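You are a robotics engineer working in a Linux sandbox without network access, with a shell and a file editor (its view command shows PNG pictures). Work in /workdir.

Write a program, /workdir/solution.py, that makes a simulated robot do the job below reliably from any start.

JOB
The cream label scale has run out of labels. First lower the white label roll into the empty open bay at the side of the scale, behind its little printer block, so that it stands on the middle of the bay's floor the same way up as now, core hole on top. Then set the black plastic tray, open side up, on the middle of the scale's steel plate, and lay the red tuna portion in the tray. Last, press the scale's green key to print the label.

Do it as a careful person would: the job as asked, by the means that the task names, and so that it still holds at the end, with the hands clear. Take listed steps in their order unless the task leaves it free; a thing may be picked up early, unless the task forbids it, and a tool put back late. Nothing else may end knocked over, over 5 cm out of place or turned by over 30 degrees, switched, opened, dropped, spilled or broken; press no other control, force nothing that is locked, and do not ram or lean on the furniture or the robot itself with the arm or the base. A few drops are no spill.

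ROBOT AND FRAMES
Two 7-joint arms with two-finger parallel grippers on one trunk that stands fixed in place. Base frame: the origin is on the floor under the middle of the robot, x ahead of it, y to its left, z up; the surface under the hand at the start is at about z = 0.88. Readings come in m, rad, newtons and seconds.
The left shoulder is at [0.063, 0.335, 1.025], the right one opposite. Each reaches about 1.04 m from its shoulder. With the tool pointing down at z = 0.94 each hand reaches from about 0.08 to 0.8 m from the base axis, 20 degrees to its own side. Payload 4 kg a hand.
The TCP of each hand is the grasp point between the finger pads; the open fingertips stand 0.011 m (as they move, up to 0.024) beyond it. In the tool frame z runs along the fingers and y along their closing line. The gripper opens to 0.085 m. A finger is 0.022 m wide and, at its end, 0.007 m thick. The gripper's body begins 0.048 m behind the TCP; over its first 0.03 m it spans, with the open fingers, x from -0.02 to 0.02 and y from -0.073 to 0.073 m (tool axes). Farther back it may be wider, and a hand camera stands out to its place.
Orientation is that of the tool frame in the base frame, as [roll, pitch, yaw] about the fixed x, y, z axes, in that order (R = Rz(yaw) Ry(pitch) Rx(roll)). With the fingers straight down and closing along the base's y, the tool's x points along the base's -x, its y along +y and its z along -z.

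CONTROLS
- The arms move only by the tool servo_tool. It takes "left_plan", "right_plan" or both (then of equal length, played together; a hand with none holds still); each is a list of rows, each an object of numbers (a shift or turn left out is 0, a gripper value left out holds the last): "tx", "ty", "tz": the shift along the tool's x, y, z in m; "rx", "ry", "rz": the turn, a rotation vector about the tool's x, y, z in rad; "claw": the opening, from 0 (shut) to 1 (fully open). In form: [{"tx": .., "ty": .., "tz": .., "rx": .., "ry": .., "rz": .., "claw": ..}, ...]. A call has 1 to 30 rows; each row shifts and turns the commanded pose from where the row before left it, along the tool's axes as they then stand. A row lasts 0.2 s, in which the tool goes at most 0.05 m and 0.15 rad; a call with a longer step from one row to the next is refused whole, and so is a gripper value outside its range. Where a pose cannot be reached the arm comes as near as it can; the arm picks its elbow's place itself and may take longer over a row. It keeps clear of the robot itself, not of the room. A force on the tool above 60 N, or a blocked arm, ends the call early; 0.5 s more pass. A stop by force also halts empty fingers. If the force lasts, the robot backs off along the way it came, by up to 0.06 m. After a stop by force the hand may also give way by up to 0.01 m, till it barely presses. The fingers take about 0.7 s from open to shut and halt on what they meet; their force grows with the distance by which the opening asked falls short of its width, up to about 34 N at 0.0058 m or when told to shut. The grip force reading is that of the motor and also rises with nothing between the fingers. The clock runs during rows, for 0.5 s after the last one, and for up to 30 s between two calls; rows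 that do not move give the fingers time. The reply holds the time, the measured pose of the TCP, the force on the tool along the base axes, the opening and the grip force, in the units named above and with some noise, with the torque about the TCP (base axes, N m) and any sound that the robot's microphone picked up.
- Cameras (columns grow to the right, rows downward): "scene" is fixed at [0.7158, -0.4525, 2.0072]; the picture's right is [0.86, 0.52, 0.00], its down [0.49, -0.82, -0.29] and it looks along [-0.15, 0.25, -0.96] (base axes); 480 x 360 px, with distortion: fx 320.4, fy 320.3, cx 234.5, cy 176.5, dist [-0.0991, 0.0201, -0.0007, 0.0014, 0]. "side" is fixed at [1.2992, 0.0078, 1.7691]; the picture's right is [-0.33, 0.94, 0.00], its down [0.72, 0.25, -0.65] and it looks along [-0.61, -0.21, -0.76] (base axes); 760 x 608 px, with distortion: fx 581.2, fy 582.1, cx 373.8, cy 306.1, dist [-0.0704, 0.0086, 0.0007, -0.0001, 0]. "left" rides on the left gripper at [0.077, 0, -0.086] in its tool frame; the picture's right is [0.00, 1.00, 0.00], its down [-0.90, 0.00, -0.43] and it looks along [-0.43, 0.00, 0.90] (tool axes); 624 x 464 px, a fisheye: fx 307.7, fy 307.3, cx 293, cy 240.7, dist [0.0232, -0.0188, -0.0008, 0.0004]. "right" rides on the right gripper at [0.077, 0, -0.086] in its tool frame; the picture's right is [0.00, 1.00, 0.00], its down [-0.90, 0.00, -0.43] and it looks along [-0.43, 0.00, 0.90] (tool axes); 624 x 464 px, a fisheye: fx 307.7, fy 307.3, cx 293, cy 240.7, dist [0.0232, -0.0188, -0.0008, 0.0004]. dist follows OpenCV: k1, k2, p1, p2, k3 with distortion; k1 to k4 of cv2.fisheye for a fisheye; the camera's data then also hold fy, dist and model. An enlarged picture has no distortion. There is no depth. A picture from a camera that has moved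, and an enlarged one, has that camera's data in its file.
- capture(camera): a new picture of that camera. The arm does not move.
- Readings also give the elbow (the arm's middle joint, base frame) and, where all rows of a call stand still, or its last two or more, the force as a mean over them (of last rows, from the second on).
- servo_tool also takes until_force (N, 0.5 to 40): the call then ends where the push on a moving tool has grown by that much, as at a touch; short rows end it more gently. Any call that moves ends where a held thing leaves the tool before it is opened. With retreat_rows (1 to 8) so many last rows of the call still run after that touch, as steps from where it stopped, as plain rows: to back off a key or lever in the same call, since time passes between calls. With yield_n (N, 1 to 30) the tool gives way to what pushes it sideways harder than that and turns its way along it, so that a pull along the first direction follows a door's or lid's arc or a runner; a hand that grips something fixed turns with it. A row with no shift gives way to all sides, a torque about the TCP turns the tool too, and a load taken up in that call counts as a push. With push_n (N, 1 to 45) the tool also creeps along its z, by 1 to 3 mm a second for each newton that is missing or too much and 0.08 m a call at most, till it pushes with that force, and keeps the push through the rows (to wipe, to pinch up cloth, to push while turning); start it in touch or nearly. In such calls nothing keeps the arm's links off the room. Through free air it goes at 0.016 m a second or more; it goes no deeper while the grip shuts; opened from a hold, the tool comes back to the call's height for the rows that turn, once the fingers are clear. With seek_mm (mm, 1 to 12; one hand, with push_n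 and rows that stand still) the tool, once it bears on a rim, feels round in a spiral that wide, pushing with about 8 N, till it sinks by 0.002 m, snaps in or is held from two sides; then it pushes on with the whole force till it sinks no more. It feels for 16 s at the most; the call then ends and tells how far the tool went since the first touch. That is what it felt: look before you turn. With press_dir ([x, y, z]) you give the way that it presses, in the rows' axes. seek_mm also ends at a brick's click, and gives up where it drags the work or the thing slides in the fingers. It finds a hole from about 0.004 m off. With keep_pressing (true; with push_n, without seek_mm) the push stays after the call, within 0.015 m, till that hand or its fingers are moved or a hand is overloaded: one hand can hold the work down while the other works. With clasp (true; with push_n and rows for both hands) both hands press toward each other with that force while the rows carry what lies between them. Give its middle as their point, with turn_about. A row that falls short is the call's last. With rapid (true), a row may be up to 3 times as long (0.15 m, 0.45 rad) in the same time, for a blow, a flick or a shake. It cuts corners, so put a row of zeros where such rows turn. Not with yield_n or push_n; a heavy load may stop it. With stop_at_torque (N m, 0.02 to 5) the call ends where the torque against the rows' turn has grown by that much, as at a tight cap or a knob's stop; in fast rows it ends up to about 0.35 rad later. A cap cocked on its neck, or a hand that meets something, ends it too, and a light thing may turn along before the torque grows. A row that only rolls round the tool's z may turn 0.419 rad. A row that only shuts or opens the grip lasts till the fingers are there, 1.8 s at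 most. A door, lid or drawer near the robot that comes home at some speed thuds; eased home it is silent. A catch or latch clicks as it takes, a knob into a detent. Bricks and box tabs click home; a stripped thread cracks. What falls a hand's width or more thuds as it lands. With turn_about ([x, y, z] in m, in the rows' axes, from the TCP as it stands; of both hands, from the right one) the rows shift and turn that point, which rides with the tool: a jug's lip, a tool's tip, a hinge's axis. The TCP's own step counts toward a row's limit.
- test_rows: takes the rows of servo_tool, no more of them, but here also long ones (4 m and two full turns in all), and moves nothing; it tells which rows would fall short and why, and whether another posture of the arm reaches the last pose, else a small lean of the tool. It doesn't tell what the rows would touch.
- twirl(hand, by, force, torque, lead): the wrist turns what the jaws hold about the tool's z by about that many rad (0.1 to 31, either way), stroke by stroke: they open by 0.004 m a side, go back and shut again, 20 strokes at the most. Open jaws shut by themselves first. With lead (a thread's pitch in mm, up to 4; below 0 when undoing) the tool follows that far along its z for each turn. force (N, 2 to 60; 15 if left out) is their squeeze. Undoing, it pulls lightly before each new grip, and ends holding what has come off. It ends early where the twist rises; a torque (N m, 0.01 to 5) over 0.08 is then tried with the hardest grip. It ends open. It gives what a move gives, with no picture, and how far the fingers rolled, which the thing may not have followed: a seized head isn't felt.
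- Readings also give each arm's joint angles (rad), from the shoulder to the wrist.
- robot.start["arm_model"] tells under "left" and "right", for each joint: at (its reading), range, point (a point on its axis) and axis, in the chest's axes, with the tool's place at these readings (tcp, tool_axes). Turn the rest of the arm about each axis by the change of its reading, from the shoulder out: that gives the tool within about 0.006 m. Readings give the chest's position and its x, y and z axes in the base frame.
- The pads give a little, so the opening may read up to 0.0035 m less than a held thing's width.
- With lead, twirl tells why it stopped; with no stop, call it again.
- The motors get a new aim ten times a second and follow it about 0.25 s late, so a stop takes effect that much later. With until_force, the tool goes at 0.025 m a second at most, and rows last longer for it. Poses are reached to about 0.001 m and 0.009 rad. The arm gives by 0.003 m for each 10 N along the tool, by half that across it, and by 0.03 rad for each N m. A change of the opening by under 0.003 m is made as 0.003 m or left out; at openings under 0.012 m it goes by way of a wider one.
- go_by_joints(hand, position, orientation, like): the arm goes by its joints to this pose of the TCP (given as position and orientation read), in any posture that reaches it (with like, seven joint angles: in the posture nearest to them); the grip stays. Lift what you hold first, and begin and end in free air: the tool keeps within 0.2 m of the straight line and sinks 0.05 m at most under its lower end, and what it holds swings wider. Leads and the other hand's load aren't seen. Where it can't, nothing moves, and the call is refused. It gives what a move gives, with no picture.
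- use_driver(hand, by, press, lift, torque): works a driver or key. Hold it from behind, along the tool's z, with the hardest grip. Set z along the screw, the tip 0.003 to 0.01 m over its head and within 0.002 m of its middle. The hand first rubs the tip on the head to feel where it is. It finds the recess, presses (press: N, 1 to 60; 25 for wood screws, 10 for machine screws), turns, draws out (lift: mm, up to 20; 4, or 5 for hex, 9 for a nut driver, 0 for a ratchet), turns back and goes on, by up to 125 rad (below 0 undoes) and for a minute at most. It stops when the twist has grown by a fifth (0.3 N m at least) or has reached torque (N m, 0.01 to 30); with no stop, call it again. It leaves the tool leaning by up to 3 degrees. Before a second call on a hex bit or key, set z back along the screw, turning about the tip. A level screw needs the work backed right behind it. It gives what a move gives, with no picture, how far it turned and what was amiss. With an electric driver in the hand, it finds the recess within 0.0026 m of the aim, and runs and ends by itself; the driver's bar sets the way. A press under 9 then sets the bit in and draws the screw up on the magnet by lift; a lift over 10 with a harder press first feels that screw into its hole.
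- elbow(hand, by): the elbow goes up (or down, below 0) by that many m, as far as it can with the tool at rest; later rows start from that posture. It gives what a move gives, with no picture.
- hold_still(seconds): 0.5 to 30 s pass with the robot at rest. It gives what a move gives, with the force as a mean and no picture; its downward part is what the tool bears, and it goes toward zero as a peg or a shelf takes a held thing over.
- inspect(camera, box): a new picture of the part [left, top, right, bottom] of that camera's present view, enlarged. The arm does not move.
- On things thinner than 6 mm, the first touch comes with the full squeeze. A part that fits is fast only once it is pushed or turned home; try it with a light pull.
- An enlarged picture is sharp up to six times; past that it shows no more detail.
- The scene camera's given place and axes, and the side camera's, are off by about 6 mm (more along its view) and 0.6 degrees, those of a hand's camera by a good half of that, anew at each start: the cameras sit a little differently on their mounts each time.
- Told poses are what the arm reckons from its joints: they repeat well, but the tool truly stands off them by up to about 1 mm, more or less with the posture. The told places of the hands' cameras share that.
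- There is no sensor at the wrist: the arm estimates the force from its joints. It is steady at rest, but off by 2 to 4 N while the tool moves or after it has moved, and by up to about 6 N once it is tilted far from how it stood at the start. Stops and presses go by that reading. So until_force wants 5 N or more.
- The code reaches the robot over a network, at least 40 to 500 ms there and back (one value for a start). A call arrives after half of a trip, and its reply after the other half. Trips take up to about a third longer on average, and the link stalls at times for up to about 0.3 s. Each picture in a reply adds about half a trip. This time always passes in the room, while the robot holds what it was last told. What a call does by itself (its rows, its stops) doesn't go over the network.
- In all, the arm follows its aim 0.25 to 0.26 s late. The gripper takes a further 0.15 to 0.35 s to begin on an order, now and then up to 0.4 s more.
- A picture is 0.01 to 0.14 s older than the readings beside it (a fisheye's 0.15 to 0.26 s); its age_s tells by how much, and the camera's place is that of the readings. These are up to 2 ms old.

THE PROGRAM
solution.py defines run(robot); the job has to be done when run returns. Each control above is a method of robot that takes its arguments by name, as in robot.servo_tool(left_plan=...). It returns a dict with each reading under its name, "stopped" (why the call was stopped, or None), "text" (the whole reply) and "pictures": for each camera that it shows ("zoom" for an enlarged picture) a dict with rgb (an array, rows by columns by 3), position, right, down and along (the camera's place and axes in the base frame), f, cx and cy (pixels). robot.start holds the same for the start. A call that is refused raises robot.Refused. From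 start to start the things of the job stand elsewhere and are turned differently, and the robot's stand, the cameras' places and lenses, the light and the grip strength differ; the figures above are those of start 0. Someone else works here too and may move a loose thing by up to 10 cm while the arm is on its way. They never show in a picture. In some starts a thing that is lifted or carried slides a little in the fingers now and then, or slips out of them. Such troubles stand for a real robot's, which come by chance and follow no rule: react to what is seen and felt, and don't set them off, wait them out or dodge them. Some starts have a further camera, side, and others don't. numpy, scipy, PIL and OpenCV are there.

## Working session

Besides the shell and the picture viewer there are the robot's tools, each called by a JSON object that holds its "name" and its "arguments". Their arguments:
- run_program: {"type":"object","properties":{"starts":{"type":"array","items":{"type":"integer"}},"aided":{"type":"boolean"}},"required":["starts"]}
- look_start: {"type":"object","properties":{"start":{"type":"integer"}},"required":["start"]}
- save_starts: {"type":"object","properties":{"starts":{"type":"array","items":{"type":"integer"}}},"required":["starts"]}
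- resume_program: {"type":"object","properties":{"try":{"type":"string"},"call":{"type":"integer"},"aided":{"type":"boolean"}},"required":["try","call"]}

Start 0 reads:
time: 0.0
left_position: [0.4563, 0.0548, 1.1826]
left_orientation: [3.141, 0.0, 3.142]
left_contact_force: [0.0, 0.0, 0.0]
left_torque: [0.0, 0.0, 0.0]
left_finger_gap: 0.0851
left_grip_force: 0.0
left_joint angles: [0.536, 0.449, -0.14, 0.843, 0.063, 1.852, 2.498]
left_elbow: [0.2191, 0.242, 1.4041]
right_position: [0.32, -0.1978, 1.2456]
right_orientation: [3.141, 0.0, -3.141]
right_contact_force: [0.0, 0.0, 0.0]
right_torque: [0.0, 0.0, 0.0]
right_finger_gap: 0.0851
right_grip_force: 0.1
right_joint angles: [0.496, -0.009, 0.03, 1.223, 0.0, 1.927, 2.676]
right_elbow: [0.0599, -0.3359, 1.446]
chest position: [-0.0001, -0.0, 1.0247]
chest axes: [[1.0, 0.0, 0.0], [0.0, 1.0, 0.0], [0.0, 0.0, 1.0]]
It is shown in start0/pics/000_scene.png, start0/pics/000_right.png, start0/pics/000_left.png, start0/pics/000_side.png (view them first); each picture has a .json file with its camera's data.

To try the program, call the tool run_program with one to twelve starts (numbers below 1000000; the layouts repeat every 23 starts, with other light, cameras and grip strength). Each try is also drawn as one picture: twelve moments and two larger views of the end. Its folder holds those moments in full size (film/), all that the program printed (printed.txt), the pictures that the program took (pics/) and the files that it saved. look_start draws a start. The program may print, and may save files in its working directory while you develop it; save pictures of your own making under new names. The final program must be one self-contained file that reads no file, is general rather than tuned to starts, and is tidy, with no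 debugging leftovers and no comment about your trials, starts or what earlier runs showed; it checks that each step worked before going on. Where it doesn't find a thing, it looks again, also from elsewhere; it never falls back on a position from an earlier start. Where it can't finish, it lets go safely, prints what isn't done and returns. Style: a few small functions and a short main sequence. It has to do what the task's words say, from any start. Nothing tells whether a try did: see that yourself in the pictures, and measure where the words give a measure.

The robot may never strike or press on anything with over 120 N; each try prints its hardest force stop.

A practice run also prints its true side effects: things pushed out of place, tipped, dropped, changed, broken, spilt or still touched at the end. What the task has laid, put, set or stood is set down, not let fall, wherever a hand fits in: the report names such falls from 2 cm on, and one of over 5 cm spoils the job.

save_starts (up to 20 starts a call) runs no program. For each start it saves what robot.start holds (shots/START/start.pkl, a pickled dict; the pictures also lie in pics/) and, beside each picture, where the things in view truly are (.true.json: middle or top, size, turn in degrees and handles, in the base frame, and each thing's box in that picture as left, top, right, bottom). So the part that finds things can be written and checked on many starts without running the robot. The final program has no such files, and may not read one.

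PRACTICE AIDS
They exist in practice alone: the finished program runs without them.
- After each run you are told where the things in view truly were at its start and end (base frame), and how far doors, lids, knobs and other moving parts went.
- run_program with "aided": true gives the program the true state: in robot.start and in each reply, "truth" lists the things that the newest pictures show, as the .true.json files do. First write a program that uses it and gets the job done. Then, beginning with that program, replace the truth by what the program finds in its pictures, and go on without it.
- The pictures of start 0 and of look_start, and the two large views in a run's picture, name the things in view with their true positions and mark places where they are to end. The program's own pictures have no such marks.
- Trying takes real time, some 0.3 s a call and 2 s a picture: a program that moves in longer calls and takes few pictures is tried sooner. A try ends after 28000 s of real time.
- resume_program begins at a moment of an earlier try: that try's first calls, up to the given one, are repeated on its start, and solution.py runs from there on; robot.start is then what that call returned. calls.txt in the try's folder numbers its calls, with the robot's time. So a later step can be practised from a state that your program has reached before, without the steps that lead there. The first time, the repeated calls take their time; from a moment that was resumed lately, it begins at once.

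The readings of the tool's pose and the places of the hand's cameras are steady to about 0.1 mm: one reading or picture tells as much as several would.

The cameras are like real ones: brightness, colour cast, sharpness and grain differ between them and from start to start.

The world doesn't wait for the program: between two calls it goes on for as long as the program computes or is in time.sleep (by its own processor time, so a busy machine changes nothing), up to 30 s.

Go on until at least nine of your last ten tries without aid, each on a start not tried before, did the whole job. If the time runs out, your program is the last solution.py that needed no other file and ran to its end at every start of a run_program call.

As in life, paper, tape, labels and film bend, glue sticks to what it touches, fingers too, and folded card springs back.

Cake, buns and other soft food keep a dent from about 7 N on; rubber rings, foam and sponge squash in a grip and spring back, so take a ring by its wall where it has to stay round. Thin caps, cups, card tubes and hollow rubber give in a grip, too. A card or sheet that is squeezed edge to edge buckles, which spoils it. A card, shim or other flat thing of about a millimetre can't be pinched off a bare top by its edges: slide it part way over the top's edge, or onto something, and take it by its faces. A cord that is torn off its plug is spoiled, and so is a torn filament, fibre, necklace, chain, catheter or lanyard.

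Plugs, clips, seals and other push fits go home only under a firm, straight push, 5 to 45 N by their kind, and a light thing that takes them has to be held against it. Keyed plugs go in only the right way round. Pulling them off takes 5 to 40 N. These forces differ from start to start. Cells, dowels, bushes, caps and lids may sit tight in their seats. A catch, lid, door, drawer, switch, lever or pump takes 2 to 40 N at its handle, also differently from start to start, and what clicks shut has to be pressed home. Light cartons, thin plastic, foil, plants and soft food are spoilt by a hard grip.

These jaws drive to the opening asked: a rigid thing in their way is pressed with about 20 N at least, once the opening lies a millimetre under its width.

```bash
cd /workdir; ls -laR . | head -50; cat start0/pics/*.json; nproc; python3 -c "import cv2, scipy, numpy; print(cv2.__version__, scipy.__version__, numpy.__version__)"
```

```text
.:
total 16
drwxr-xr-x  4 agent agent 4096 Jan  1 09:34 .
drwxr-xr-x 22 root  root  4096 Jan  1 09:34 ..
drwxr-xr-x  2 agent agent 4096 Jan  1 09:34 pics
drwxr-xr-x  3 agent agent 4096 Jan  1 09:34 start0

./pics:
total 8
drwxr-xr-x 2 agent agent 4096 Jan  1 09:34 .
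drwxr-xr-x 4 agent agent 4096 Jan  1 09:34 ..

./start0:
total 12
drwxr-xr-x 3 agent agent 4096 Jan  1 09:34 .
drwxr-xr-x 4 agent agent 4096 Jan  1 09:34 ..
drwxr-xr-x 2 agent agent 4096 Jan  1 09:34 pics

./start0/pics:
total 1632
drwxr-xr-x 2 agent agent   4096 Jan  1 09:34 .
drwxr-xr-x 3 agent agent   4096 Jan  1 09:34 ..
-rw-r--r-- 1 agent agent    270 Jan  1  1970 000_left.json
-rw-r--r-- 1 agent agent 355159 Jan  1  1970 000_left.png
-rw-r--r-- 1 agent agent    274 Jan  1  1970 000_right.json
-rw-r--r-- 1 agent agent 361747 Jan  1  1970 000_right.png
-rw-r--r-- 1 agent agent    277 Jan  1  1970 000_scene.json
-rw-r--r-- 1 agent agent 247455 Jan  1  1970 000_scene.png
-rw-r--r-- 1 agent agent    277 Jan  1  1970 000_side.json
-rw-r--r-- 1 agent agent 673755 Jan  1  1970 000_side.png
{"position": [0.3797, 0.0549, 1.2686], "right": [-0.0, 1.0, 0.0009], "down": [0.9026, -0.0003, 0.4305], "along": [0.4305, 0.0008, -0.9026], "f": 307.7, "cx": 293.0, "cy": 240.7, "fy": 307.3, "dist": [0.0232, -0.0188, -0.0008, 0.0004], "model": "fisheye", "age_s": 0.152}{"position": [0.2434, -0.1978, 1.3313], "right": [-0.0004, 1.0, 0.0018], "down": [0.9028, -0.0004, 0.4301], "along": [0.4301, 0.0017, -0.9028], "f": 307.7, "cx": 293.0, "cy": 240.7, "fy": 307.3, "dist": [0.0232, -0.0188, -0.0008, 0.0004], "model": "fisheye", "age_s": 0.189}{"position": [0.7158, -0.4525, 2.0072], "right": [0.8564, 0.5163, 0.0], "down": [0.4939, -0.8193, -0.2913], "along": [-0.1504, 0.2495, -0.9566], "f": 320.4, "cx": 234.5, "cy": 176.5, "fy": 320.3, "dist": [-0.0991, 0.0201, -0.0007, 0.0014, 0], "model": "radial", "age_s": 0.051}{"position": [1.2992, 0.0078, 1.7691], "right": [-0.3291, 0.9443, 0.0], "down": [0.7166, 0.2498, -0.6512], "along": [-0.6149, -0.2143, -0.7589], "f": 581.2, "cx": 373.8, "cy": 306.1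, "fy": 582.1, "dist": [-0.0704, 0.0086, 0.0007, -0.0001, 0], "model": "radial", "age_s": 0.045}2
4.12.0 1.16.1 2.3.5
```

View /workdir/start0/pics/000_scene.png

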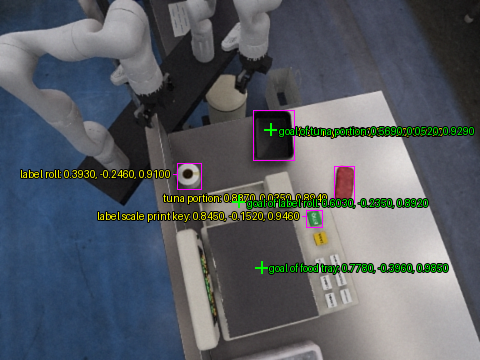

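View /workdir/start0/pics/000_side.png

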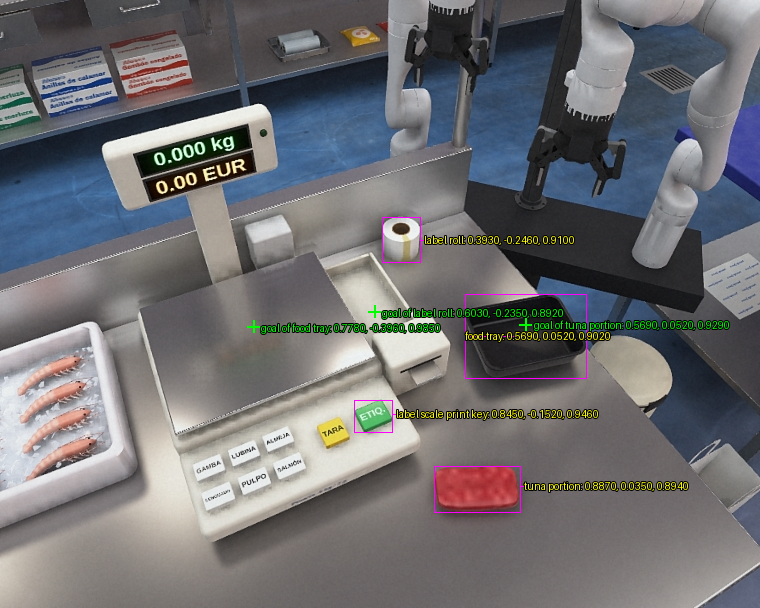

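View /workdir/start0/pics/000_left.png

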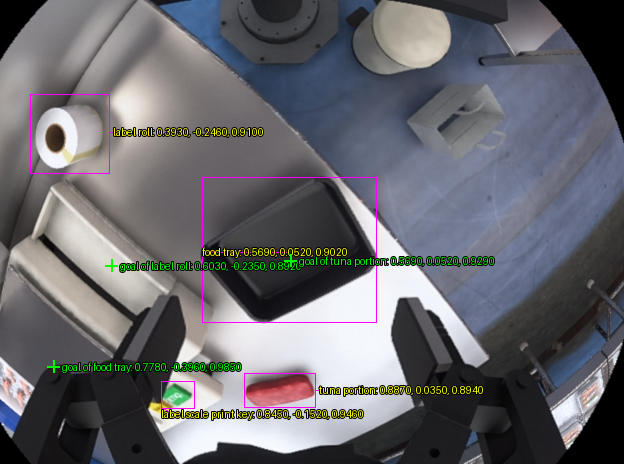

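View /workdir/start0/pics/000_right.png

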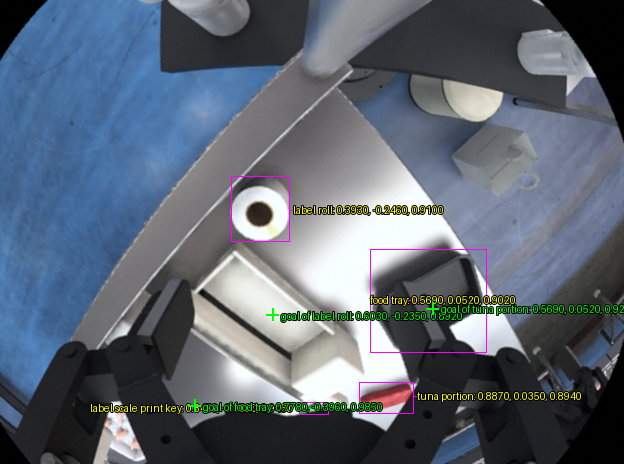

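{"name": "save_starts", "arguments": {"starts": [0,1,2,3,4,5,6,7,8,9,10,11,12,13,14,15,16,17,18,19]}}

```text
shots/0: start.pkl, pics/000_scene.true.json, pics/000_right.true.json, pics/000_left.true.json, pics/000_side.true.json
shots/1: start.pkl, pics/000_scene.true.json, pics/000_right.true.json, pics/000_left.true.json, pics/000_side.true.json
shots/2: start.pkl, pics/000_scene.true.json, pics/000_right.true.json, pics/000_left.true.json, pics/000_side.true.json
shots/3: start.pkl, pics/000_scene.true.json, pics/000_right.true.json, pics/000_left.true.json, pics/000_side.true.json
shots/4: start.pkl, pics/000_scene.true.json, pics/000_right.true.json, pics/000_left.true.json, pics/000_side.true.json
shots/5: start.pkl, pics/000_scene.true.json, pics/000_right.true.json, pics/000_left.true.json, pics/000_side.true.json
shots/6: start.pkl, pics/000_scene.true.json, pics/000_right.true.json, pics/000_left.true.json, pics/000_side.true.json
shots/7: start.pkl, pics/000_scene.true.json, pics/000_right.true.json, pics/000_left.true.json, pics/000_side.true.json
shots/8: start.pkl, pics/000_scene.true.json, pics/000_right.true.json, pics/000_left.true.json, pics/000_side.true.json
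shots/9: start.pkl, pics/000_scene.true.json, pics/000_right.true.json, pics/000_left.true.json, pics/000_side.true.json
shots/10: start.pkl, pics/000_scene.true.json, pics/000_right.true.json, pics/000_left.true.json, pics/000_side.true.json
shots/11: start.pkl, pics/000_scene.true.json, pics/000_right.true.json, pics/000_left.true.json, pics/000_side.true.json
shots/12: start.pkl, pics/000_scene.true.json, pics/000_right.true.json, pics/000_left.true.json, pics/000_side.true.json
shots/13: start.pkl, pics/000_scene.true.json, pics/000_right.true.json, pics/000_left.true.json, pics/000_side.true.json
shots/14: start.pkl, pics/000_scene.true.json, pics/000_right.true.json, pics/000_left.true.json, pics/000_side.true.json
shots/15: start.pkl, pics/000_scene.true.json, pics/000_right.true.json, pics/000_left.true.json, pics/000_side.true.json
shots/16: start.pkl, pics/000_scene.true.json, pics/000_right.true.json, pics/000_left.true.json, pics/000_side.true.json
shots/17: start.pkl, pics/000_scene.true.json, pics/000_right.true.json, pics/000_left.true.json, pics/000_side.true.json
shots/18: start.pkl, pics/000_scene.true.json, pics/000_right.true.json, pics/000_left.true.json, pics/000_side.true.json
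shots/19: start.pkl, pics/000_scene.true.json, pics/000_right.true.json, pics/000_left.true.json, pics/000_side.true.json
```

{"name": "save_starts", "arguments": {"starts": [20,21,22,23,24,25,26,27,28,29,30,31,32,33,34,35,36,37,38,39]}}

```text
shots/20: start.pkl, pics/000_scene.true.json, pics/000_right.true.json, pics/000_left.true.json, pics/000_side.true.json
shots/21: start.pkl, pics/000_scene.true.json, pics/000_right.true.json, pics/000_left.true.json, pics/000_side.true.json
shots/22: start.pkl, pics/000_scene.true.json, pics/000_right.true.json, pics/000_left.true.json, pics/000_side.true.json
shots/23: start.pkl, pics/000_scene.true.json, pics/000_right.true.json, pics/000_left.true.json, pics/000_side.true.json
shots/24: start.pkl, pics/000_scene.true.json, pics/000_right.true.json, pics/000_left.true.json, pics/000_side.true.json
shots/25: start.pkl, pics/000_scene.true.json, pics/000_right.true.json, pics/000_left.true.json, pics/000_side.true.json
shots/26: start.pkl, pics/000_scene.true.json, pics/000_right.true.json, pics/000_left.true.json, pics/000_side.true.json
shots/27: start.pkl, pics/000_scene.true.json, pics/000_right.true.json, pics/000_left.true.json, pics/000_side.true.json
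shots/28: start.pkl, pics/000_scene.true.json, pics/000_right.true.json, pics/000_left.true.json, pics/000_side.true.json
shots/29: start.pkl, pics/000_scene.true.json, pics/000_right.true.json, pics/000_left.true.json, pics/000_side.true.json
shots/30: start.pkl, pics/000_scene.true.json, pics/000_right.true.json, pics/000_left.true.json, pics/000_side.true.json
shots/31: start.pkl, pics/000_scene.true.json, pics/000_right.true.json, pics/000_left.true.json, pics/000_side.true.json
shots/32: start.pkl, pics/000_scene.true.json, pics/000_right.true.json, pics/000_left.true.json, pics/000_side.true.json
shots/33: start.pkl, pics/000_scene.true.json, pics/000_right.true.json, pics/000_left.true.json, pics/000_side.true.json
shots/34: start.pkl, pics/000_scene.true.json, pics/000_right.true.json, pics/000_left.true.json, pics/000_side.true.json
shots/35: start.pkl, pics/000_scene.true.json, pics/000_right.true.json, pics/000_left.true.json, pics/000_side.true.json
shots/36: start.pkl, pics/000_scene.true.json, pics/000_right.true.json, pics/000_left.true.json, pics/000_side.true.json
shots/37: start.pkl, pics/000_scene.true.json, pics/000_right.true.json, pics/000_left.true.json, pics/000_side.true.json
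shots/38: start.pkl, pics/000_scene.true.json, pics/000_right.true.json, pics/000_left.true.json, pics/000_side.true.json
shots/39: start.pkl, pics/000_scene.true.json, pics/000_right.true.json, pics/000_left.true.json, pics/000_side.true.json
```

```bash
cd /workdir; ls; ls shots/0 shots/0/pics; cat shots/0/pics/000_side.true.json; echo; python3 - <<'E'
import pickle
d=pickle.load(open('shots/0/start.pkl','rb'))
for k,v in d.items():
    if k=='pictures':
        for c,p in v.items():
            print(c,{kk:(vv if kk!='rgb' else vv.shape) for kk,vv in p.items()})
    else: print(k,':',v)
E
```

```text
pics
shots
start0
shots/0:
pics
start.pkl

shots/0/pics:
000_left.json
000_left.png
000_left.true.json
000_right.json
000_right.png
000_right.true.json
000_scene.json
000_scene.png
000_scene.true.json
000_side.json
000_side.png
000_side.true.json
{"time_s": 0.0, "things": [{"name": "label roll", "centre": [0.393, -0.246, 0.91], "size": [0.08, 0.08, 0.06], "yaw": -149.0, "tilt": 0, "foot_top_z": [0.88, 0.94], "box": [382, 217, 420, 262]}, {"name": "label roll bay", "top": [0.603, -0.235, 0.892], "size": [0.1, 0.14], "yaw": 135.0}, {"name": "food tray", "centre": [0.569, 0.052, 0.902], "size": [0.19, 0.14, 0.045], "yaw": -57.0, "tilt": 0, "foot_top_z": [0.88, 0.925], "box": [465, 294, 586, 378]}, {"name": "label scale plate", "top": [0.778, -0.396, 0.985], "size": [0.32, 0.26], "yaw": 135.0}, {"name": "tuna portion", "centre": [0.887, 0.035, 0.894], "size": [0.131, 0.067, 0.028], "yaw": -70.0, "tilt": 0, "foot_top_z": [0.88, 0.908], "box": [434, 466, 520, 512]}, {"name": "label scale print key", "centre": [0.845, -0.152, 0.946], "handles": [[0.845, -0.152, 0.953]], "moves": "slides", "axis": [0.0, 0.0, -1.0], "now": -0.0, "shut_open": [0.0, 0.005], "box": [354, 400, 392,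 432]}]}
stopped : None
text : time: 0.0
left_position: [0.4563, 0.0548, 1.1826]
left_orientation: [3.141, 0.0, 3.142]
left_contact_force: [0.0, 0.0, 0.0]
left_torque: [0.0, 0.0, 0.0]
left_finger_gap: 0.0851
left_grip_force: 0.0
left_joint angles: [0.536, 0.449, -0.14, 0.843, 0.063, 1.852, 2.498]
left_elbow: [0.2191, 0.242, 1.4041]
right_position: [0.32, -0.1978, 1.2456]
right_orientation: [3.141, 0.0, -3.141]
right_contact_force: [0.0, 0.0, 0.0]
right_torque: [0.0, 0.0, 0.0]
right_finger_gap: 0.0851
right_grip_force: 0.1
right_joint angles: [0.496, -0.009, 0.03, 1.223, 0.0, 1.927, 2.676]
right_elbow: [0.0599, -0.3359, 1.446]
chest position: [-0.0001, -0.0, 1.0247]
chest axes: [[1.0, 0.0, 0.0], [0.0, 1.0, 0.0], [0.0, 0.0, 1.0]]
time : 0.0
left_position : [0.4563, 0.0548, 1.1826]
left_orientation : [3.141, 0.0, 3.142]
left_contact_force : [0.0, 0.0, 0.0]
left_torque : [0.0, 0.0, 0.0]
left_finger_gap : 0.0851
left_grip_force : 0.0
left_joint angles : [0.536, 0.449, -0.14, 0.843, 0.063, 1.852, 2.498]
left_elbow : [0.2191, 0.242, 1.4041]
right_position : [0.32, -0.1978, 1.2456]
right_orientation : [3.141, 0.0, -3.141]
right_contact_force : [0.0, 0.0, 0.0]
right_torque : [0.0, 0.0, 0.0]
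right_finger_gap : 0.0851
right_grip_force : 0.1
right_joint angles : [0.496, -0.009, 0.03, 1.223, 0.0, 1.927, 2.676]
right_elbow : [0.0599, -0.3359, 1.446]
chest position : [-0.0001, -0.0, 1.0247]
chest axes : [[1.0, 0.0, 0.0], [0.0, 1.0, 0.0], [0.0, 0.0, 1.0]]
scene {'position': array([ 0.7158, -0.4525,  2.0072]), 'right': array([0.8564, 0.5163, 0.    ]), 'down': array([ 0.4939, -0.8193, -0.2913]), 'along': array([-0.1504,  0.2495, -0.9566]), 'f': 320.4, 'cx': 234.5, 'cy': 176.5, 'fy': 320.3, 'dist': array([-0.0991,  0.0201, -0.0007,  0.0014,  0.    ]), 'model': 'radial', 'age_s': 0.051, 'rgb': (360, 480, 3)}
right {'position': array([ 0.2434, -0.1978,  1.3313]), 'right': array([-4.0e-04,  1.0e+00,  1.8e-03]), 'down': array([ 9.028e-01, -4.000e-04,  4.301e-01]), 'along': array([ 0.4301,  0.0017, -0.9028]), 'f': 307.7, 'cx': 293.0, 'cy': 240.7, 'fy': 307.3, 'dist': array([ 0.0232, -0.0188, -0.0008,  0.0004]), 'model': 'fisheye', 'age_s': 0.189, 'rgb': (464, 624, 3)}
left {'position': array([0.3797, 0.0549, 1.2686]), 'right': array([-0.e+00,  1.e+00,  9.e-04]), 'down': array([ 9.026e-01, -3.000e-04,  4.305e-01]), 'along': array([ 4.305e-01,  8.000e-04, -9.026e-01]), 'f': 307.7, 'cx': 293.0, 'cy': 240.7, 'fy': 307.3, 'dist': array([ 0.0232, -0.0188, -0.0008,  0.0004]), 'model': 'fisheye', 'age_s': 0.152, 'rgb': (464, 624, 3)}
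side {'position': array([1.2992, 0.0078, 1.7691]), 'right': array([-0.3291,  0.9443,  0.    ]), 'down': array([ 0.7166,  0.2498, -0.6512]), 'along': array([-0.6149, -0.2143, -0.7589]), 'f': 581.2, 'cx': 373.8, 'cy': 306.1, 'fy': 582.1, 'dist': array([-0.0704,  0.0086,  0.0007, -0.0001,  0.    ]), 'model': 'radial', 'age_s': 0.045, 'rgb': (608, 760, 3)}
arm_model : {'left': {'at': [0.53617, 0.44925, -0.1398, 0.84264, 0.06283, 1.85232, 2.49687], 'range': [[-3.05433, 3.05433], [-2.19911, 2.19911], [-3.05433, 3.05433], [0.03491, 2.53073], [-3.05433, 3.05433], [-2.04204, 2.04204], [-3.05433, 3.05433]], 'point': [[0.06, 0.33, -0.1284], [0.0627, 0.3346, 0.0], [0.1445, 0.2934, 0.1895], [0.2192, 0.2417, 0.3794], [0.3753, 0.1164, 0.4378], [0.4565, 0.0551, 0.4673], [0.4565, 0.0549, 0.2999]], 'axis': [[0.0, 0.0, -1.0], [0.5109, 0.8596, 0.0], [0.3733, -0.2219, 0.9008], [0.6138, 0.7872, -0.0605], [0.7677, -0.5772, 0.2785], [0.601, 0.7993, -0.0001], [0.0005, -0.0005, -1.0]], 'slides': [False, False, False, False, False, False, False], 'tcp': [0.4565, 0.0548, 0.1578], 'tool_axes': [[-1.0, 0.0, -0.0005], [0.0, 1.0, -0.0005], [0.0005, -0.0005, -1.0]]}, 'right': {'at': [0.49532, -0.00803, 0.0288, 1.2233, 0.00017, 1.92615, 2.67542], 'range': [[-3.05433, 3.05433], [-2.19911, 2.19911], [-3.05433, 3.05433], [0.03491, 2.53073], [-3.05433, 3.05433], [-2.04204, 2.04204], [-3.05433, 3.05433]], 'point': [[0.06, -0.33, -0.1284], [0.0626, -0.3347, 0.0], [0.0641, -0.3411, 0.2104], [0.0597, -0.3363, 0.4207], [0.2314, -0.2427, 0.4933], [0.32, -0.1979, 0.5302], [0.32, -0.1977, 0.3627]], 'axis': [[0.0, 0.0, 1.0], [-0.4752, 0.8799, 0.0], [0.0071, 0.0038, -1.0], [-0.4497, 0.8932, 0.0002], [-0.8373, -0.4215, -0.3481], [-0.4497, 0.8932, 0.0001], [-0.0001, -0.0002, 1.0]], 'slides': [False, False, False, False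, False, False, False], 'tcp': [0.32, -0.1977, 0.2207], 'tool_axes': [[-1.0, -0.0002, -0.0001], [-0.0002, 1.0, 0.0002], [0.0001, 0.0002, -1.0]]}}
```

```bash
cd /workdir; cat > truth.py <<'E'
import json,glob,pickle
def truth(s):
    out={}
    for f in sorted(glob.glob(f'/workdir/shots/{s}/pics/*.true.json')):
        for t in json.load(open(f))['things']:
            out.setdefault(t['name'],t)
    return out
def start(s): return pickle.load(open(f'/workdir/shots/{s}/start.pkl','rb'))
E
python3 - <<'E'
from truth import *
import numpy as np
for s in range(40):
    T=truth(s); d=start(s)
    def f(n):
        t=T.get(n)
        if not t: return 'NA'
        return f"{t.get('centre',t.get('top'))} {t.get('size','')} {t.get('yaw','')}"
    print(s,list(d['pictures']), d['left_position'],d['right_position'], d['chest position'])
    for n in T: print('    ',n,f(n))
E
```

```text
0 ['scene', 'right', 'left', 'side'] [0.4563, 0.0548, 1.1826] [0.32, -0.1978, 1.2456] [-0.0001, -0.0, 1.0247]
     label roll [0.393, -0.246, 0.91] [0.08, 0.08, 0.06] -149.0
     label roll bay [0.603, -0.235, 0.892] [0.1, 0.14] 135.0
     food tray [0.569, 0.052, 0.902] [0.19, 0.14, 0.045] -57.0
     label scale plate [0.778, -0.396, 0.985] [0.32, 0.26] 135.0
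     tuna portion [0.887, 0.035, 0.894] [0.131, 0.067, 0.028] -70.0
     label scale print key [0.845, -0.152, 0.946]  
1 ['scene', 'right', 'left', 'side'] [0.3425, 0.1549, 1.1828] [0.3361, -0.1685, 1.1821] [-0.0002, -0.0001, 1.0248]
     label roll [0.329, -0.107, 0.91] [0.08, 0.08, 0.06] -61.0
     label roll bay [0.603, -0.165, 0.892] [0.1, 0.14] 135.0
     food tray [0.655, 0.137, 0.902] [0.19, 0.14, 0.045] 161.0
     label scale plate [0.778, -0.325, 0.985] [0.32, 0.26] 135.0
     tuna portion [0.814, 0.322, 0.894] [0.131, 0.067, 0.028] -144.0
     label scale print key [0.845, -0.081, 0.946]  
2 ['scene', 'right', 'left', 'side'] [0.3498, 0.1401, 1.1825] [0.4019, -0.2231, 1.183] [-0.0, -0.0002, 1.0248]
     label roll [0.528, -0.129, 0.91] [0.08, 0.08, 0.06] -66.0
     label roll bay [0.639, -0.2, 0.892] [0.1, 0.14] 135.0
     food tray [0.576, 0.086, 0.902] [0.19, 0.14, 0.045] 34.0
     label scale plate [0.813, -0.361, 0.985] [0.32, 0.26] 135.0
     tuna portion [0.702, 0.304, 0.894] [0.131, 0.067, 0.028] -132.0
     label scale print key [0.88, -0.117, 0.946]  
3 ['scene', 'right', 'left', 'side'] [0.298, 0.4538, 1.1824] [0.4585, 0.0295, 1.1821] [-0.0001, 0.0002, 1.0249]
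     label roll [0.431, 0.42, 0.91] [0.08, 0.08, 0.06] -161.0
     label roll bay [0.593, 0.26, 0.892] [0.1, 0.14] 180.0
     food tray [0.544, 0.738, 0.902] [0.19, 0.14, 0.045] -49.0
     label scale plate [0.83, 0.27, 0.985] [0.32, 0.26] 180.0
     tuna portion [0.288, 0.838, 0.894] [0.131, 0.067, 0.028] -100.0
     label scale print key [0.705, 0.49, 0.946]  
4 ['scene', 'right', 'left', 'side'] [0.3202, 0.4389, 1.2204] [0.3707, 0.063, 1.1826] [-0.0001, -0.0002, 1.0247]
     label roll [0.361, 0.343, 0.91] [0.08, 0.08, 0.06] 146.0
     label roll bay [0.593, 0.26, 0.892] [0.1, 0.14] 180.0
     food tray [0.538, 0.54, 0.902] [0.19, 0.14, 0.045] 103.0
     label scale plate [0.83, 0.27, 0.985] [0.32, 0.26] 180.0
     tuna portion [0.612, 0.881, 0.894] [0.131, 0.067, 0.028] 84.0
     label scale print key [0.705, 0.49, 0.946]  
5 ['scene', 'right', 'left', 'side'] [0.3185, 0.4402, 1.2055] [0.3738, -0.3353, 1.1294] [0.0, -0.0, 1.0248]
     label roll [0.332, 0.285, 0.91] [0.08, 0.08, 0.06] -88.0
     label roll bay [0.643, 0.31, 0.892] [0.1, 0.14] 180.0
     food tray [0.401, 0.603, 0.902] [0.19, 0.14, 0.045] 78.0
     label scale plate [0.88, 0.32, 0.985] [0.32, 0.26] 180.0
     tuna portion [0.568, 0.802, 0.894] [0.131, 0.067, 0.028] -7.0
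     label scale print key [0.755, 0.54, 0.946]  
6 ['scene', 'right', 'left', 'side'] [0.3589, 0.1133, 1.1822] [0.4306, -0.1617, 1.1826] [-0.0002, 0.0001, 1.0247]
     label roll [0.438, -0.159, 0.91] [0.08, 0.08, 0.06] -70.0
     label roll bay [0.639, -0.2, 0.892] [0.1, 0.14] 135.0
     food tray [0.692, 0.118, 0.902] [0.19, 0.14, 0.045] -104.0
     label scale plate [0.813, -0.36, 0.985] [0.32, 0.26] 135.0
     tuna portion [0.896, 0.431, 0.894] [0.131, 0.067, 0.028] -130.0
     label scale print key [0.88, -0.116, 0.946]  
7 ['scene', 'right', 'left', 'side'] [0.3672, 0.0815, 1.2234] [0.3326, -0.1758, 1.1827] [-0.0001, 0.0001, 1.0247]
     label roll [0.33, -0.078, 0.91] [0.08, 0.08, 0.06] 55.0
     label roll bay [0.603, -0.235, 0.892] [0.1, 0.14] 135.0
     food tray [0.664, 0.142, 0.902] [0.19, 0.14, 0.045] -134.0
     label scale plate [0.778, -0.396, 0.985] [0.32, 0.26] 135.0
     tuna portion [0.891, 0.165, 0.894] [0.131, 0.067, 0.028] 25.0
     label scale print key [0.845, -0.152, 0.946]  
8 ['scene', 'right', 'left', 'side'] [0.3619, 0.102, 1.1822] [0.3783, -0.2616, 1.1826] [-0.0002, -0.0002, 1.0248]
     label roll [0.472, -0.185, 0.91] [0.08, 0.08, 0.06] -91.0
     label roll bay [0.603, -0.235, 0.892] [0.1, 0.14] 135.0
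     food tray [0.524, -0.026, 0.902] [0.19, 0.14, 0.045] -38.0
     label scale plate [0.778, -0.396, 0.985] [0.32, 0.26] 135.0
     tuna portion [0.788, 0.149, 0.894] [0.131, 0.067, 0.028] 22.0
     label scale print key [0.845, -0.152, 0.946]  
9 ['scene', 'right', 'left', 'side'] [0.3518, 0.4138, 1.1827] [0.3735, -0.3355, 1.1293] [0.0001, -0.0, 1.0247]
     label roll [0.367, 0.169, 0.91] [0.08, 0.08, 0.06] -53.0
     label roll bay [0.593, 0.31, 0.892] [0.1, 0.14] 180.0
     food tray [0.446, 0.566, 0.902] [0.19, 0.14, 0.045] -25.0
     label scale plate [0.83, 0.32, 0.985] [0.32, 0.26] 180.0
     tuna portion [0.639, 0.803, 0.894] [0.131, 0.067, 0.028] 72.0
     label scale print key [0.705, 0.54, 0.946]  
10 ['scene', 'right', 'left', 'side'] [0.3442, 0.1529, 1.1823] [0.3443, -0.1528, 1.1827] [0.0, -0.0001, 1.0247]
     label roll [0.622, 0.104, 0.91] [0.08, 0.08, 0.06] 28.0
     label roll bay [0.603, -0.235, 0.892] [0.1, 0.14] 135.0
     food tray [0.832, 0.168, 0.902] [0.19, 0.14, 0.045] -156.0
     label scale plate [0.778, -0.396, 0.985] [0.32, 0.26] 135.0
     tuna portion [0.928, 0.344, 0.894] [0.131, 0.067, 0.028] 152.0
     label scale print key [0.845, -0.152, 0.946]  
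11 ['scene', 'right', 'left', 'side'] [0.3034, 0.451, 1.2215] [0.3734, -0.3359, 1.1291] [-0.0001, 0.0001, 1.0248]
     label roll [0.456, 0.224, 0.91] [0.08, 0.08, 0.06] -38.0
     label roll bay [0.593, 0.31, 0.892] [0.1, 0.14] 180.0
     food tray [0.418, 0.393, 0.902] [0.19, 0.14, 0.045] -175.0
     label scale plate [0.83, 0.32, 0.985] [0.32, 0.26] 180.0
     tuna portion [0.431, 0.699, 0.894] [0.131, 0.067, 0.028] -121.0
     label scale print key [0.705, 0.54, 0.946]  
12 ['scene', 'right', 'left', 'side'] [0.3671, 0.4006, 1.1827] [0.3719, 0.0577, 1.182] [0.0001, -0.0001, 1.0248]
     label roll [0.407, 0.395, 0.91] [0.08, 0.08, 0.06] -116.0
     label roll bay [0.593, 0.26, 0.892] [0.1, 0.14] 180.0
     food tray [0.515, 0.615, 0.902] [0.19, 0.14, 0.045] -170.0
     label scale plate [0.83, 0.27, 0.985] [0.32, 0.26] 180.0
     tuna portion [0.68, 0.828, 0.894] [0.131, 0.067, 0.028] 58.0
     label scale print key [0.705, 0.49, 0.946]  
13 ['scene', 'right', 'left', 'side'] [0.3763, 0.4665, 1.1825] [0.459, 0.0297, 1.1827] [0.0, -0.0001, 1.025]
     label roll [0.346, 0.21, 0.91] [0.08, 0.08, 0.06] -93.0
     label roll bay [0.643, 0.36, 0.892] [0.1, 0.14] 180.0
     food tray [0.378, 0.494, 0.902] [0.19, 0.14, 0.045] -11.0
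     label scale plate [0.88, 0.37, 0.985] [0.32, 0.26] 180.0
     tuna portion [0.642, 0.802, 0.894] [0.131, 0.067, 0.028] 87.0
     label scale print key [0.755, 0.59, 0.946]  
14 ['scene', 'right', 'left', 'side'] [0.3466, 0.1465, 1.1823] [0.4237, -0.1789, 1.1829] [-0.0001, 0.0001, 1.0249]
     label roll [0.442, -0.005, 0.91] [0.08, 0.08, 0.06] -74.0
     label roll bay [0.639, -0.2, 0.892] [0.1, 0.14] 135.0
     food tray [0.684, 0.078, 0.902] [0.19, 0.14, 0.045] -74.0
     label scale plate [0.813, -0.36, 0.985] [0.32, 0.26] 135.0
     tuna portion [0.818, 0.287, 0.894] [0.131, 0.067, 0.028] -56.0
     label scale print key [0.88, -0.116, 0.946]  
15 ['scene', 'right', 'left', 'side'] [0.3462, 0.146, 1.208] [0.4243, -0.1769, 1.218] [-0.0001, 0.0001, 1.025]
     label roll [0.511, -0.031, 0.91] [0.08, 0.08, 0.06] -32.0
     label roll bay [0.639, -0.2, 0.892] [0.1, 0.14] 135.0
     food tray [0.591, 0.099, 0.902] [0.19, 0.14, 0.045] 142.0
     label scale plate [0.813, -0.361, 0.985] [0.32, 0.26] 135.0
     tuna portion [0.724, 0.273, 0.894] [0.131, 0.067, 0.028] 19.0
     label scale print key [0.88, -0.117, 0.946]  
16 ['scene', 'right', 'left', 'side'] [0.3196, 0.4938, 1.1822] [0.3713, 0.0614, 1.1829] [0.0, -0.0, 1.0246]
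     label roll [0.427, 0.243, 0.91] [0.08, 0.08, 0.06] -16.0
     label roll bay [0.593, 0.36, 0.892] [0.1, 0.14] 180.0
     food tray [0.368, 0.537, 0.902] [0.19, 0.14, 0.045] 103.0
     label scale plate [0.83, 0.37, 0.985] [0.32, 0.26] 180.0
     tuna portion [0.656, 0.766, 0.894] [0.131, 0.067, 0.028] 55.0
     label scale print key [0.705, 0.59, 0.946]  
17 ['scene', 'right', 'left', 'side'] [0.3194, 0.3305, 1.2111] [0.4598, 0.0191, 1.1824] [-0.0001, -0.0002, 1.0247]
     label roll [0.335, 0.394, 0.91] [0.08, 0.08, 0.06] -126.0
     label roll bay [0.593, 0.31, 0.892] [0.1, 0.14] 180.0
     food tray [0.454, 0.606, 0.902] [0.19, 0.14, 0.045] 89.0
     label scale plate [0.83, 0.32, 0.985] [0.32, 0.26] 180.0
     tuna portion [0.548, 0.813, 0.894] [0.131, 0.067, 0.028] 174.0
     label scale print key [0.705, 0.54, 0.946]  
18 ['scene', 'right', 'left', 'side'] [0.334, 0.4287, 1.2262] [0.3736, -0.3356, 1.1295] [-0.0, 0.0001, 1.0247]
     label roll [0.441, 0.165, 0.91] [0.08, 0.08, 0.06] 66.0
     label roll bay [0.593, 0.31, 0.892] [0.1, 0.14] 180.0
     food tray [0.385, 0.648, 0.902] [0.19, 0.14, 0.045] 179.0
     label scale plate [0.83, 0.32, 0.985] [0.32, 0.26] 180.0
     tuna portion [0.516, 0.884, 0.894] [0.131, 0.067, 0.028] 102.0
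     label scale print key [0.705, 0.54, 0.946]  
19 ['scene', 'right', 'left', 'side'] [0.3683, 0.0742, 1.2124] [0.3097, -0.2131, 1.1824] [0.0, -0.0, 1.0247]
     label roll [0.489, -0.145, 0.91] [0.08, 0.08, 0.06] 5.0
     label roll bay [0.639, -0.2, 0.892] [0.1, 0.14] 135.0
     food tray [0.564, 0.046, 0.902] [0.19, 0.14, 0.045] -24.0
     label scale plate [0.813, -0.36, 0.985] [0.32, 0.26] 135.0
     tuna portion [0.964, 0.065, 0.894] [0.131, 0.067, 0.028] -50.0
     label scale print key [0.88, -0.116, 0.946]  
20 ['scene', 'right', 'left', 'side'] [0.3563, 0.1219, 1.1824] [0.3969, -0.2318, 1.1821] [0.0002, -0.0001, 1.0248]
     label roll [0.602, -0.011, 0.91] [0.08, 0.08, 0.06] -65.0
     label roll bay [0.639, -0.2, 0.892] [0.1, 0.14] 135.0
     food tray [0.668, 0.198, 0.902] [0.19, 0.14, 0.045] -150.0
     label scale plate [0.813, -0.36, 0.985] [0.32, 0.26] 135.0
     tuna portion [0.963, 0.208, 0.894] [0.131, 0.067, 0.028] 19.0
     label scale print key [0.88, -0.116, 0.946]  
21 ['scene', 'right', 'left', 'side'] [0.2661, 0.3751, 1.2366] [0.3713, 0.0591, 1.1826] [-0.0, 0.0, 1.0249]
     label roll [0.373, 0.18, 0.91] [0.08, 0.08, 0.06] 61.0
     label roll bay [0.593, 0.26, 0.892] [0.1, 0.14] 180.0
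     food tray [0.406, 0.581, 0.902] [0.19, 0.14, 0.045] 79.0
     label scale plate [0.83, 0.27, 0.985] [0.32, 0.26] 180.0
     tuna portion [0.353, 0.842, 0.894] [0.131, 0.067, 0.028] 34.0
     label scale print key [0.705, 0.49, 0.946]  
22 ['scene', 'right', 'left', 'side'] [0.2714, 0.3709, 1.2243] [0.4601, 0.0036, 1.1828] [0.0, 0.0001, 1.0248]
     label roll [0.338, 0.245, 0.91] [0.08, 0.08, 0.06] -5.0
     label roll bay [0.643, 0.31, 0.892] [0.1, 0.14] 180.0
     food tray [0.498, 0.697, 0.902] [0.19, 0.14, 0.045] -84.0
     label scale plate [0.88, 0.32, 0.985] [0.32, 0.26] 180.0
     tuna portion [0.695, 0.763, 0.894] [0.131, 0.067, 0.028] -85.0
     label scale print key [0.755, 0.54, 0.946]  
23 ['scene', 'right', 'left', 'side'] [0.3674, 0.0803, 1.1823] [0.3731, -0.2674, 1.1821] [0.0, -0.0001, 1.0248]
     label roll [0.393, -0.246, 0.91] [0.08, 0.08, 0.06] -148.0
     label roll bay [0.603, -0.235, 0.892] [0.1, 0.14] 135.0
     food tray [0.568, 0.053, 0.902] [0.19, 0.14, 0.045] -57.0
     label scale plate [0.778, -0.396, 0.985] [0.32, 0.26] 135.0
     tuna portion [0.887, 0.035, 0.894] [0.131, 0.067, 0.028] -70.0
     label scale print key [0.845, -0.152, 0.946]  
24 ['scene', 'right', 'left', 'side'] [0.3448, 0.1498, 1.1831] [0.3335, -0.1744, 1.1826] [0.0, 0.0, 1.0247]
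     label roll [0.329, -0.107, 0.91] [0.08, 0.08, 0.06] -61.0
     label roll bay [0.603, -0.165, 0.892] [0.1, 0.14] 135.0
     food tray [0.655, 0.136, 0.902] [0.19, 0.14, 0.045] 161.0
     label scale plate [0.778, -0.325, 0.985] [0.32, 0.26] 135.0
     tuna portion [0.814, 0.321, 0.894] [0.131, 0.067, 0.028] -144.0
     label scale print key [0.845, -0.081, 0.946]  
25 ['scene', 'right', 'left', 'side'] [0.3626, 0.1, 1.1823] [0.3343, -0.1729, 1.1825] [0.0001, -0.0001, 1.0249]
     label roll [0.528, -0.129, 0.91] [0.08, 0.08, 0.06] -66.0
     label roll bay [0.639, -0.2, 0.892] [0.1, 0.14] 135.0
     food tray [0.576, 0.086, 0.902] [0.19, 0.14, 0.045] 34.0
     label scale plate [0.813, -0.36, 0.985] [0.32, 0.26] 135.0
     tuna portion [0.702, 0.305, 0.894] [0.131, 0.067, 0.028] -132.0
     label scale print key [0.88, -0.116, 0.946]  
26 ['scene', 'right', 'left', 'side'] [0.3947, 0.4399, 1.1829] [0.4597, 0.0159, 1.1832] [-0.0, 0.0001, 1.0248]
     label roll [0.431, 0.42, 0.91] [0.08, 0.08, 0.06] -161.0
     label roll bay [0.593, 0.26, 0.892] [0.1, 0.14] 180.0
     food tray [0.544, 0.738, 0.902] [0.19, 0.14, 0.045] -49.0
     label scale plate [0.83, 0.27, 0.985] [0.32, 0.26] 180.0
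     tuna portion [0.288, 0.838, 0.894] [0.131, 0.067, 0.028] -100.0
     label scale print key [0.705, 0.49, 0.946]  
27 ['scene', 'right', 'left', 'side'] [0.3098, 0.4464, 1.1825] [0.4595, 0.0151, 1.1825] [-0.0001, 0.0, 1.0248]
     label roll [0.361, 0.343, 0.91] [0.08, 0.08, 0.06] 146.0
     label roll bay [0.593, 0.26, 0.892] [0.1, 0.14] 180.0
     food tray [0.538, 0.54, 0.902] [0.19, 0.14, 0.045] 103.0
     label scale plate [0.83, 0.27, 0.985] [0.32, 0.26] 180.0
     tuna portion [0.612, 0.881, 0.894] [0.131, 0.067, 0.028] 84.0
     label scale print key [0.705, 0.49, 0.946]  
28 ['scene', 'right', 'left', 'side'] [0.3736, 0.3942, 1.183] [0.4559, 0.0549, 1.1816] [0.0001, -0.0001, 1.0251]
     label roll [0.332, 0.285, 0.91] [0.08, 0.08, 0.06] -88.0
     label roll bay [0.643, 0.31, 0.892] [0.1, 0.14] 180.0
     food tray [0.401, 0.603, 0.902] [0.19, 0.14, 0.045] 78.0
     label scale plate [0.88, 0.32, 0.985] [0.32, 0.26] 180.0
     tuna portion [0.568, 0.802, 0.894] [0.131, 0.067, 0.028] -7.0
     label scale print key [0.755, 0.54, 0.946]  
29 ['scene', 'right', 'left', 'side'] [0.3597, 0.1104, 1.1819] [0.4279, -0.168, 1.1825] [0.0001, -0.0001, 1.025]
     label roll [0.438, -0.159, 0.91] [0.08, 0.08, 0.06] -70.0
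     label roll bay [0.639, -0.2, 0.892] [0.1, 0.14] 135.0
     food tray [0.692, 0.118, 0.902] [0.19, 0.14, 0.045] -104.0
     label scale plate [0.813, -0.36, 0.985] [0.32, 0.26] 135.0
     tuna portion [0.896, 0.431, 0.894] [0.131, 0.067, 0.028] -130.0
     label scale print key [0.88, -0.116, 0.946]  
30 ['scene', 'right', 'left', 'side'] [0.3596, 0.1092, 1.1824] [0.3159, -0.204, 1.2198] [0.0001, 0.0002, 1.0247]
     label roll [0.33, -0.078, 0.91] [0.08, 0.08, 0.06] 55.0
     label roll bay [0.603, -0.235, 0.892] [0.1, 0.14] 135.0
     food tray [0.664, 0.142, 0.902] [0.19, 0.14, 0.045] -134.0
     label scale plate [0.778, -0.396, 0.985] [0.32, 0.26] 135.0
     tuna portion [0.89, 0.165, 0.894] [0.131, 0.067, 0.028] 25.0
     label scale print key [0.845, -0.152, 0.946]  
31 ['scene', 'right', 'left', 'side'] [0.3725, 0.0525, 1.1828] [0.3275, -0.1855, 1.218] [0.0001, -0.0001, 1.0249]
     label roll [0.472, -0.185, 0.91] [0.08, 0.08, 0.06] -91.0
     label roll bay [0.603, -0.235, 0.892] [0.1, 0.14] 135.0
     food tray [0.524, -0.026, 0.902] [0.19, 0.14, 0.045] -38.0
     label scale plate [0.778, -0.396, 0.985] [0.32, 0.26] 135.0
     tuna portion [0.788, 0.149, 0.894] [0.131, 0.067, 0.028] 22.0
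     label scale print key [0.845, -0.152, 0.946]  
32 ['scene', 'right', 'left', 'side'] [0.3453, 0.4195, 1.2088] [0.4588, 0.0377, 1.1825] [-0.0001, 0.0001, 1.025]
     label roll [0.367, 0.169, 0.91] [0.08, 0.08, 0.06] -53.0
     label roll bay [0.593, 0.31, 0.892] [0.1, 0.14] 180.0
     food tray [0.446, 0.566, 0.902] [0.19, 0.14, 0.045] -25.0
     label scale plate [0.83, 0.32, 0.985] [0.32, 0.26] 180.0
     tuna portion [0.639, 0.803, 0.894] [0.131, 0.067, 0.028] 72.0
     label scale print key [0.705, 0.54, 0.946]  
33 ['scene', 'right', 'left', 'side'] [0.3374, 0.1667, 1.1826] [0.3369, -0.1671, 1.1827] [-0.0001, 0.0001, 1.0247]
     label roll [0.622, 0.104, 0.91] [0.08, 0.08, 0.06] 28.0
     label roll bay [0.603, -0.235, 0.892] [0.1, 0.14] 135.0
     food tray [0.832, 0.168, 0.902] [0.19, 0.14, 0.045] -156.0
     label scale plate [0.778, -0.396, 0.985] [0.32, 0.26] 135.0
     tuna portion [0.928, 0.345, 0.894] [0.131, 0.067, 0.028] 152.0
     label scale print key [0.845, -0.152, 0.946]  
34 ['scene', 'right', 'left', 'side'] [0.3555, 0.517, 1.1821] [0.4562, 0.0539, 1.182] [0.0, 0.0, 1.0249]
     label roll [0.456, 0.224, 0.91] [0.08, 0.08, 0.06] -38.0
     label roll bay [0.593, 0.31, 0.892] [0.1, 0.14] 180.0
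     food tray [0.418, 0.393, 0.902] [0.19, 0.14, 0.045] -175.0
     label scale plate [0.83, 0.32, 0.985] [0.32, 0.26] 180.0
     tuna portion [0.431, 0.699, 0.894] [0.131, 0.067, 0.028] -121.0
     label scale print key [0.705, 0.54, 0.946]  
35 ['scene', 'right', 'left', 'side'] [0.2706, 0.3718, 1.2371] [0.3725, 0.0523, 1.183] [-0.0, -0.0001, 1.0247]
     label roll [0.407, 0.395, 0.91] [0.08, 0.08, 0.06] -116.0
     label roll bay [0.593, 0.26, 0.892] [0.1, 0.14] 180.0
     food tray [0.515, 0.615, 0.902] [0.19, 0.14, 0.045] -170.0
     label scale plate [0.83, 0.27, 0.985] [0.32, 0.26] 180.0
     tuna portion [0.68, 0.828, 0.894] [0.131, 0.067, 0.028] 58.0
     label scale print key [0.705, 0.49, 0.946]  
36 ['scene', 'right', 'left', 'side'] [0.3767, 0.3924, 1.1827] [0.4593, 0.0225, 1.1827] [0.0001, 0.0001, 1.0249]
     label roll [0.346, 0.21, 0.91] [0.08, 0.08, 0.06] -93.0
     label roll bay [0.643, 0.36, 0.892] [0.1, 0.14] 180.0
     food tray [0.378, 0.494, 0.902] [0.19, 0.14, 0.045] -11.0
     label scale plate [0.88, 0.37, 0.985] [0.32, 0.26] 180.0
     tuna portion [0.642, 0.802, 0.894] [0.131, 0.067, 0.028] 87.0
     label scale print key [0.755, 0.59, 0.946]  
37 ['scene', 'right', 'left', 'side'] [0.3613, 0.1049, 1.1827] [0.4279, -0.1694, 1.1825] [0.0001, 0.0, 1.025]
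     label roll [0.442, -0.005, 0.91] [0.08, 0.08, 0.06] -74.0
     label roll bay [0.639, -0.2, 0.892] [0.1, 0.14] 135.0
     food tray [0.684, 0.078, 0.902] [0.19, 0.14, 0.045] -74.0
     label scale plate [0.813, -0.36, 0.985] [0.32, 0.26] 135.0
     tuna portion [0.818, 0.287, 0.894] [0.131, 0.067, 0.028] -56.0
     label scale print key [0.88, -0.116, 0.946]  
38 ['scene', 'right', 'left', 'side'] [0.3634, 0.0972, 1.2245] [0.394, -0.2371, 1.1822] [-0.0001, -0.0003, 1.0248]
     label roll [0.511, -0.031, 0.91] [0.08, 0.08, 0.06] -32.0
     label roll bay [0.639, -0.2, 0.892] [0.1, 0.14] 135.0
     food tray [0.591, 0.099, 0.902] [0.19, 0.14, 0.045] 142.0
     label scale plate [0.813, -0.36, 0.985] [0.32, 0.26] 135.0
     tuna portion [0.724, 0.273, 0.894] [0.131, 0.067, 0.028] 19.0
     label scale print key [0.88, -0.116, 0.946]  
39 ['scene', 'right', 'left', 'side'] [0.2545, 0.3828, 1.2323] [0.3755, 0.0008, 1.2287] [0.0, -0.0002, 1.0248]
     label roll [0.427, 0.243, 0.91] [0.08, 0.08, 0.06] -16.0
     label roll bay [0.593, 0.36, 0.892] [0.1, 0.14] 180.0
     food tray [0.368, 0.537, 0.902] [0.19, 0.14, 0.045] 103.0
     label scale plate [0.83, 0.37, 0.985] [0.32, 0.26] 180.0
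     tuna portion [0.656, 0.766, 0.894] [0.131, 0.067, 0.028] 55.0
     label scale print key [0.705, 0.59, 0.946]  
```

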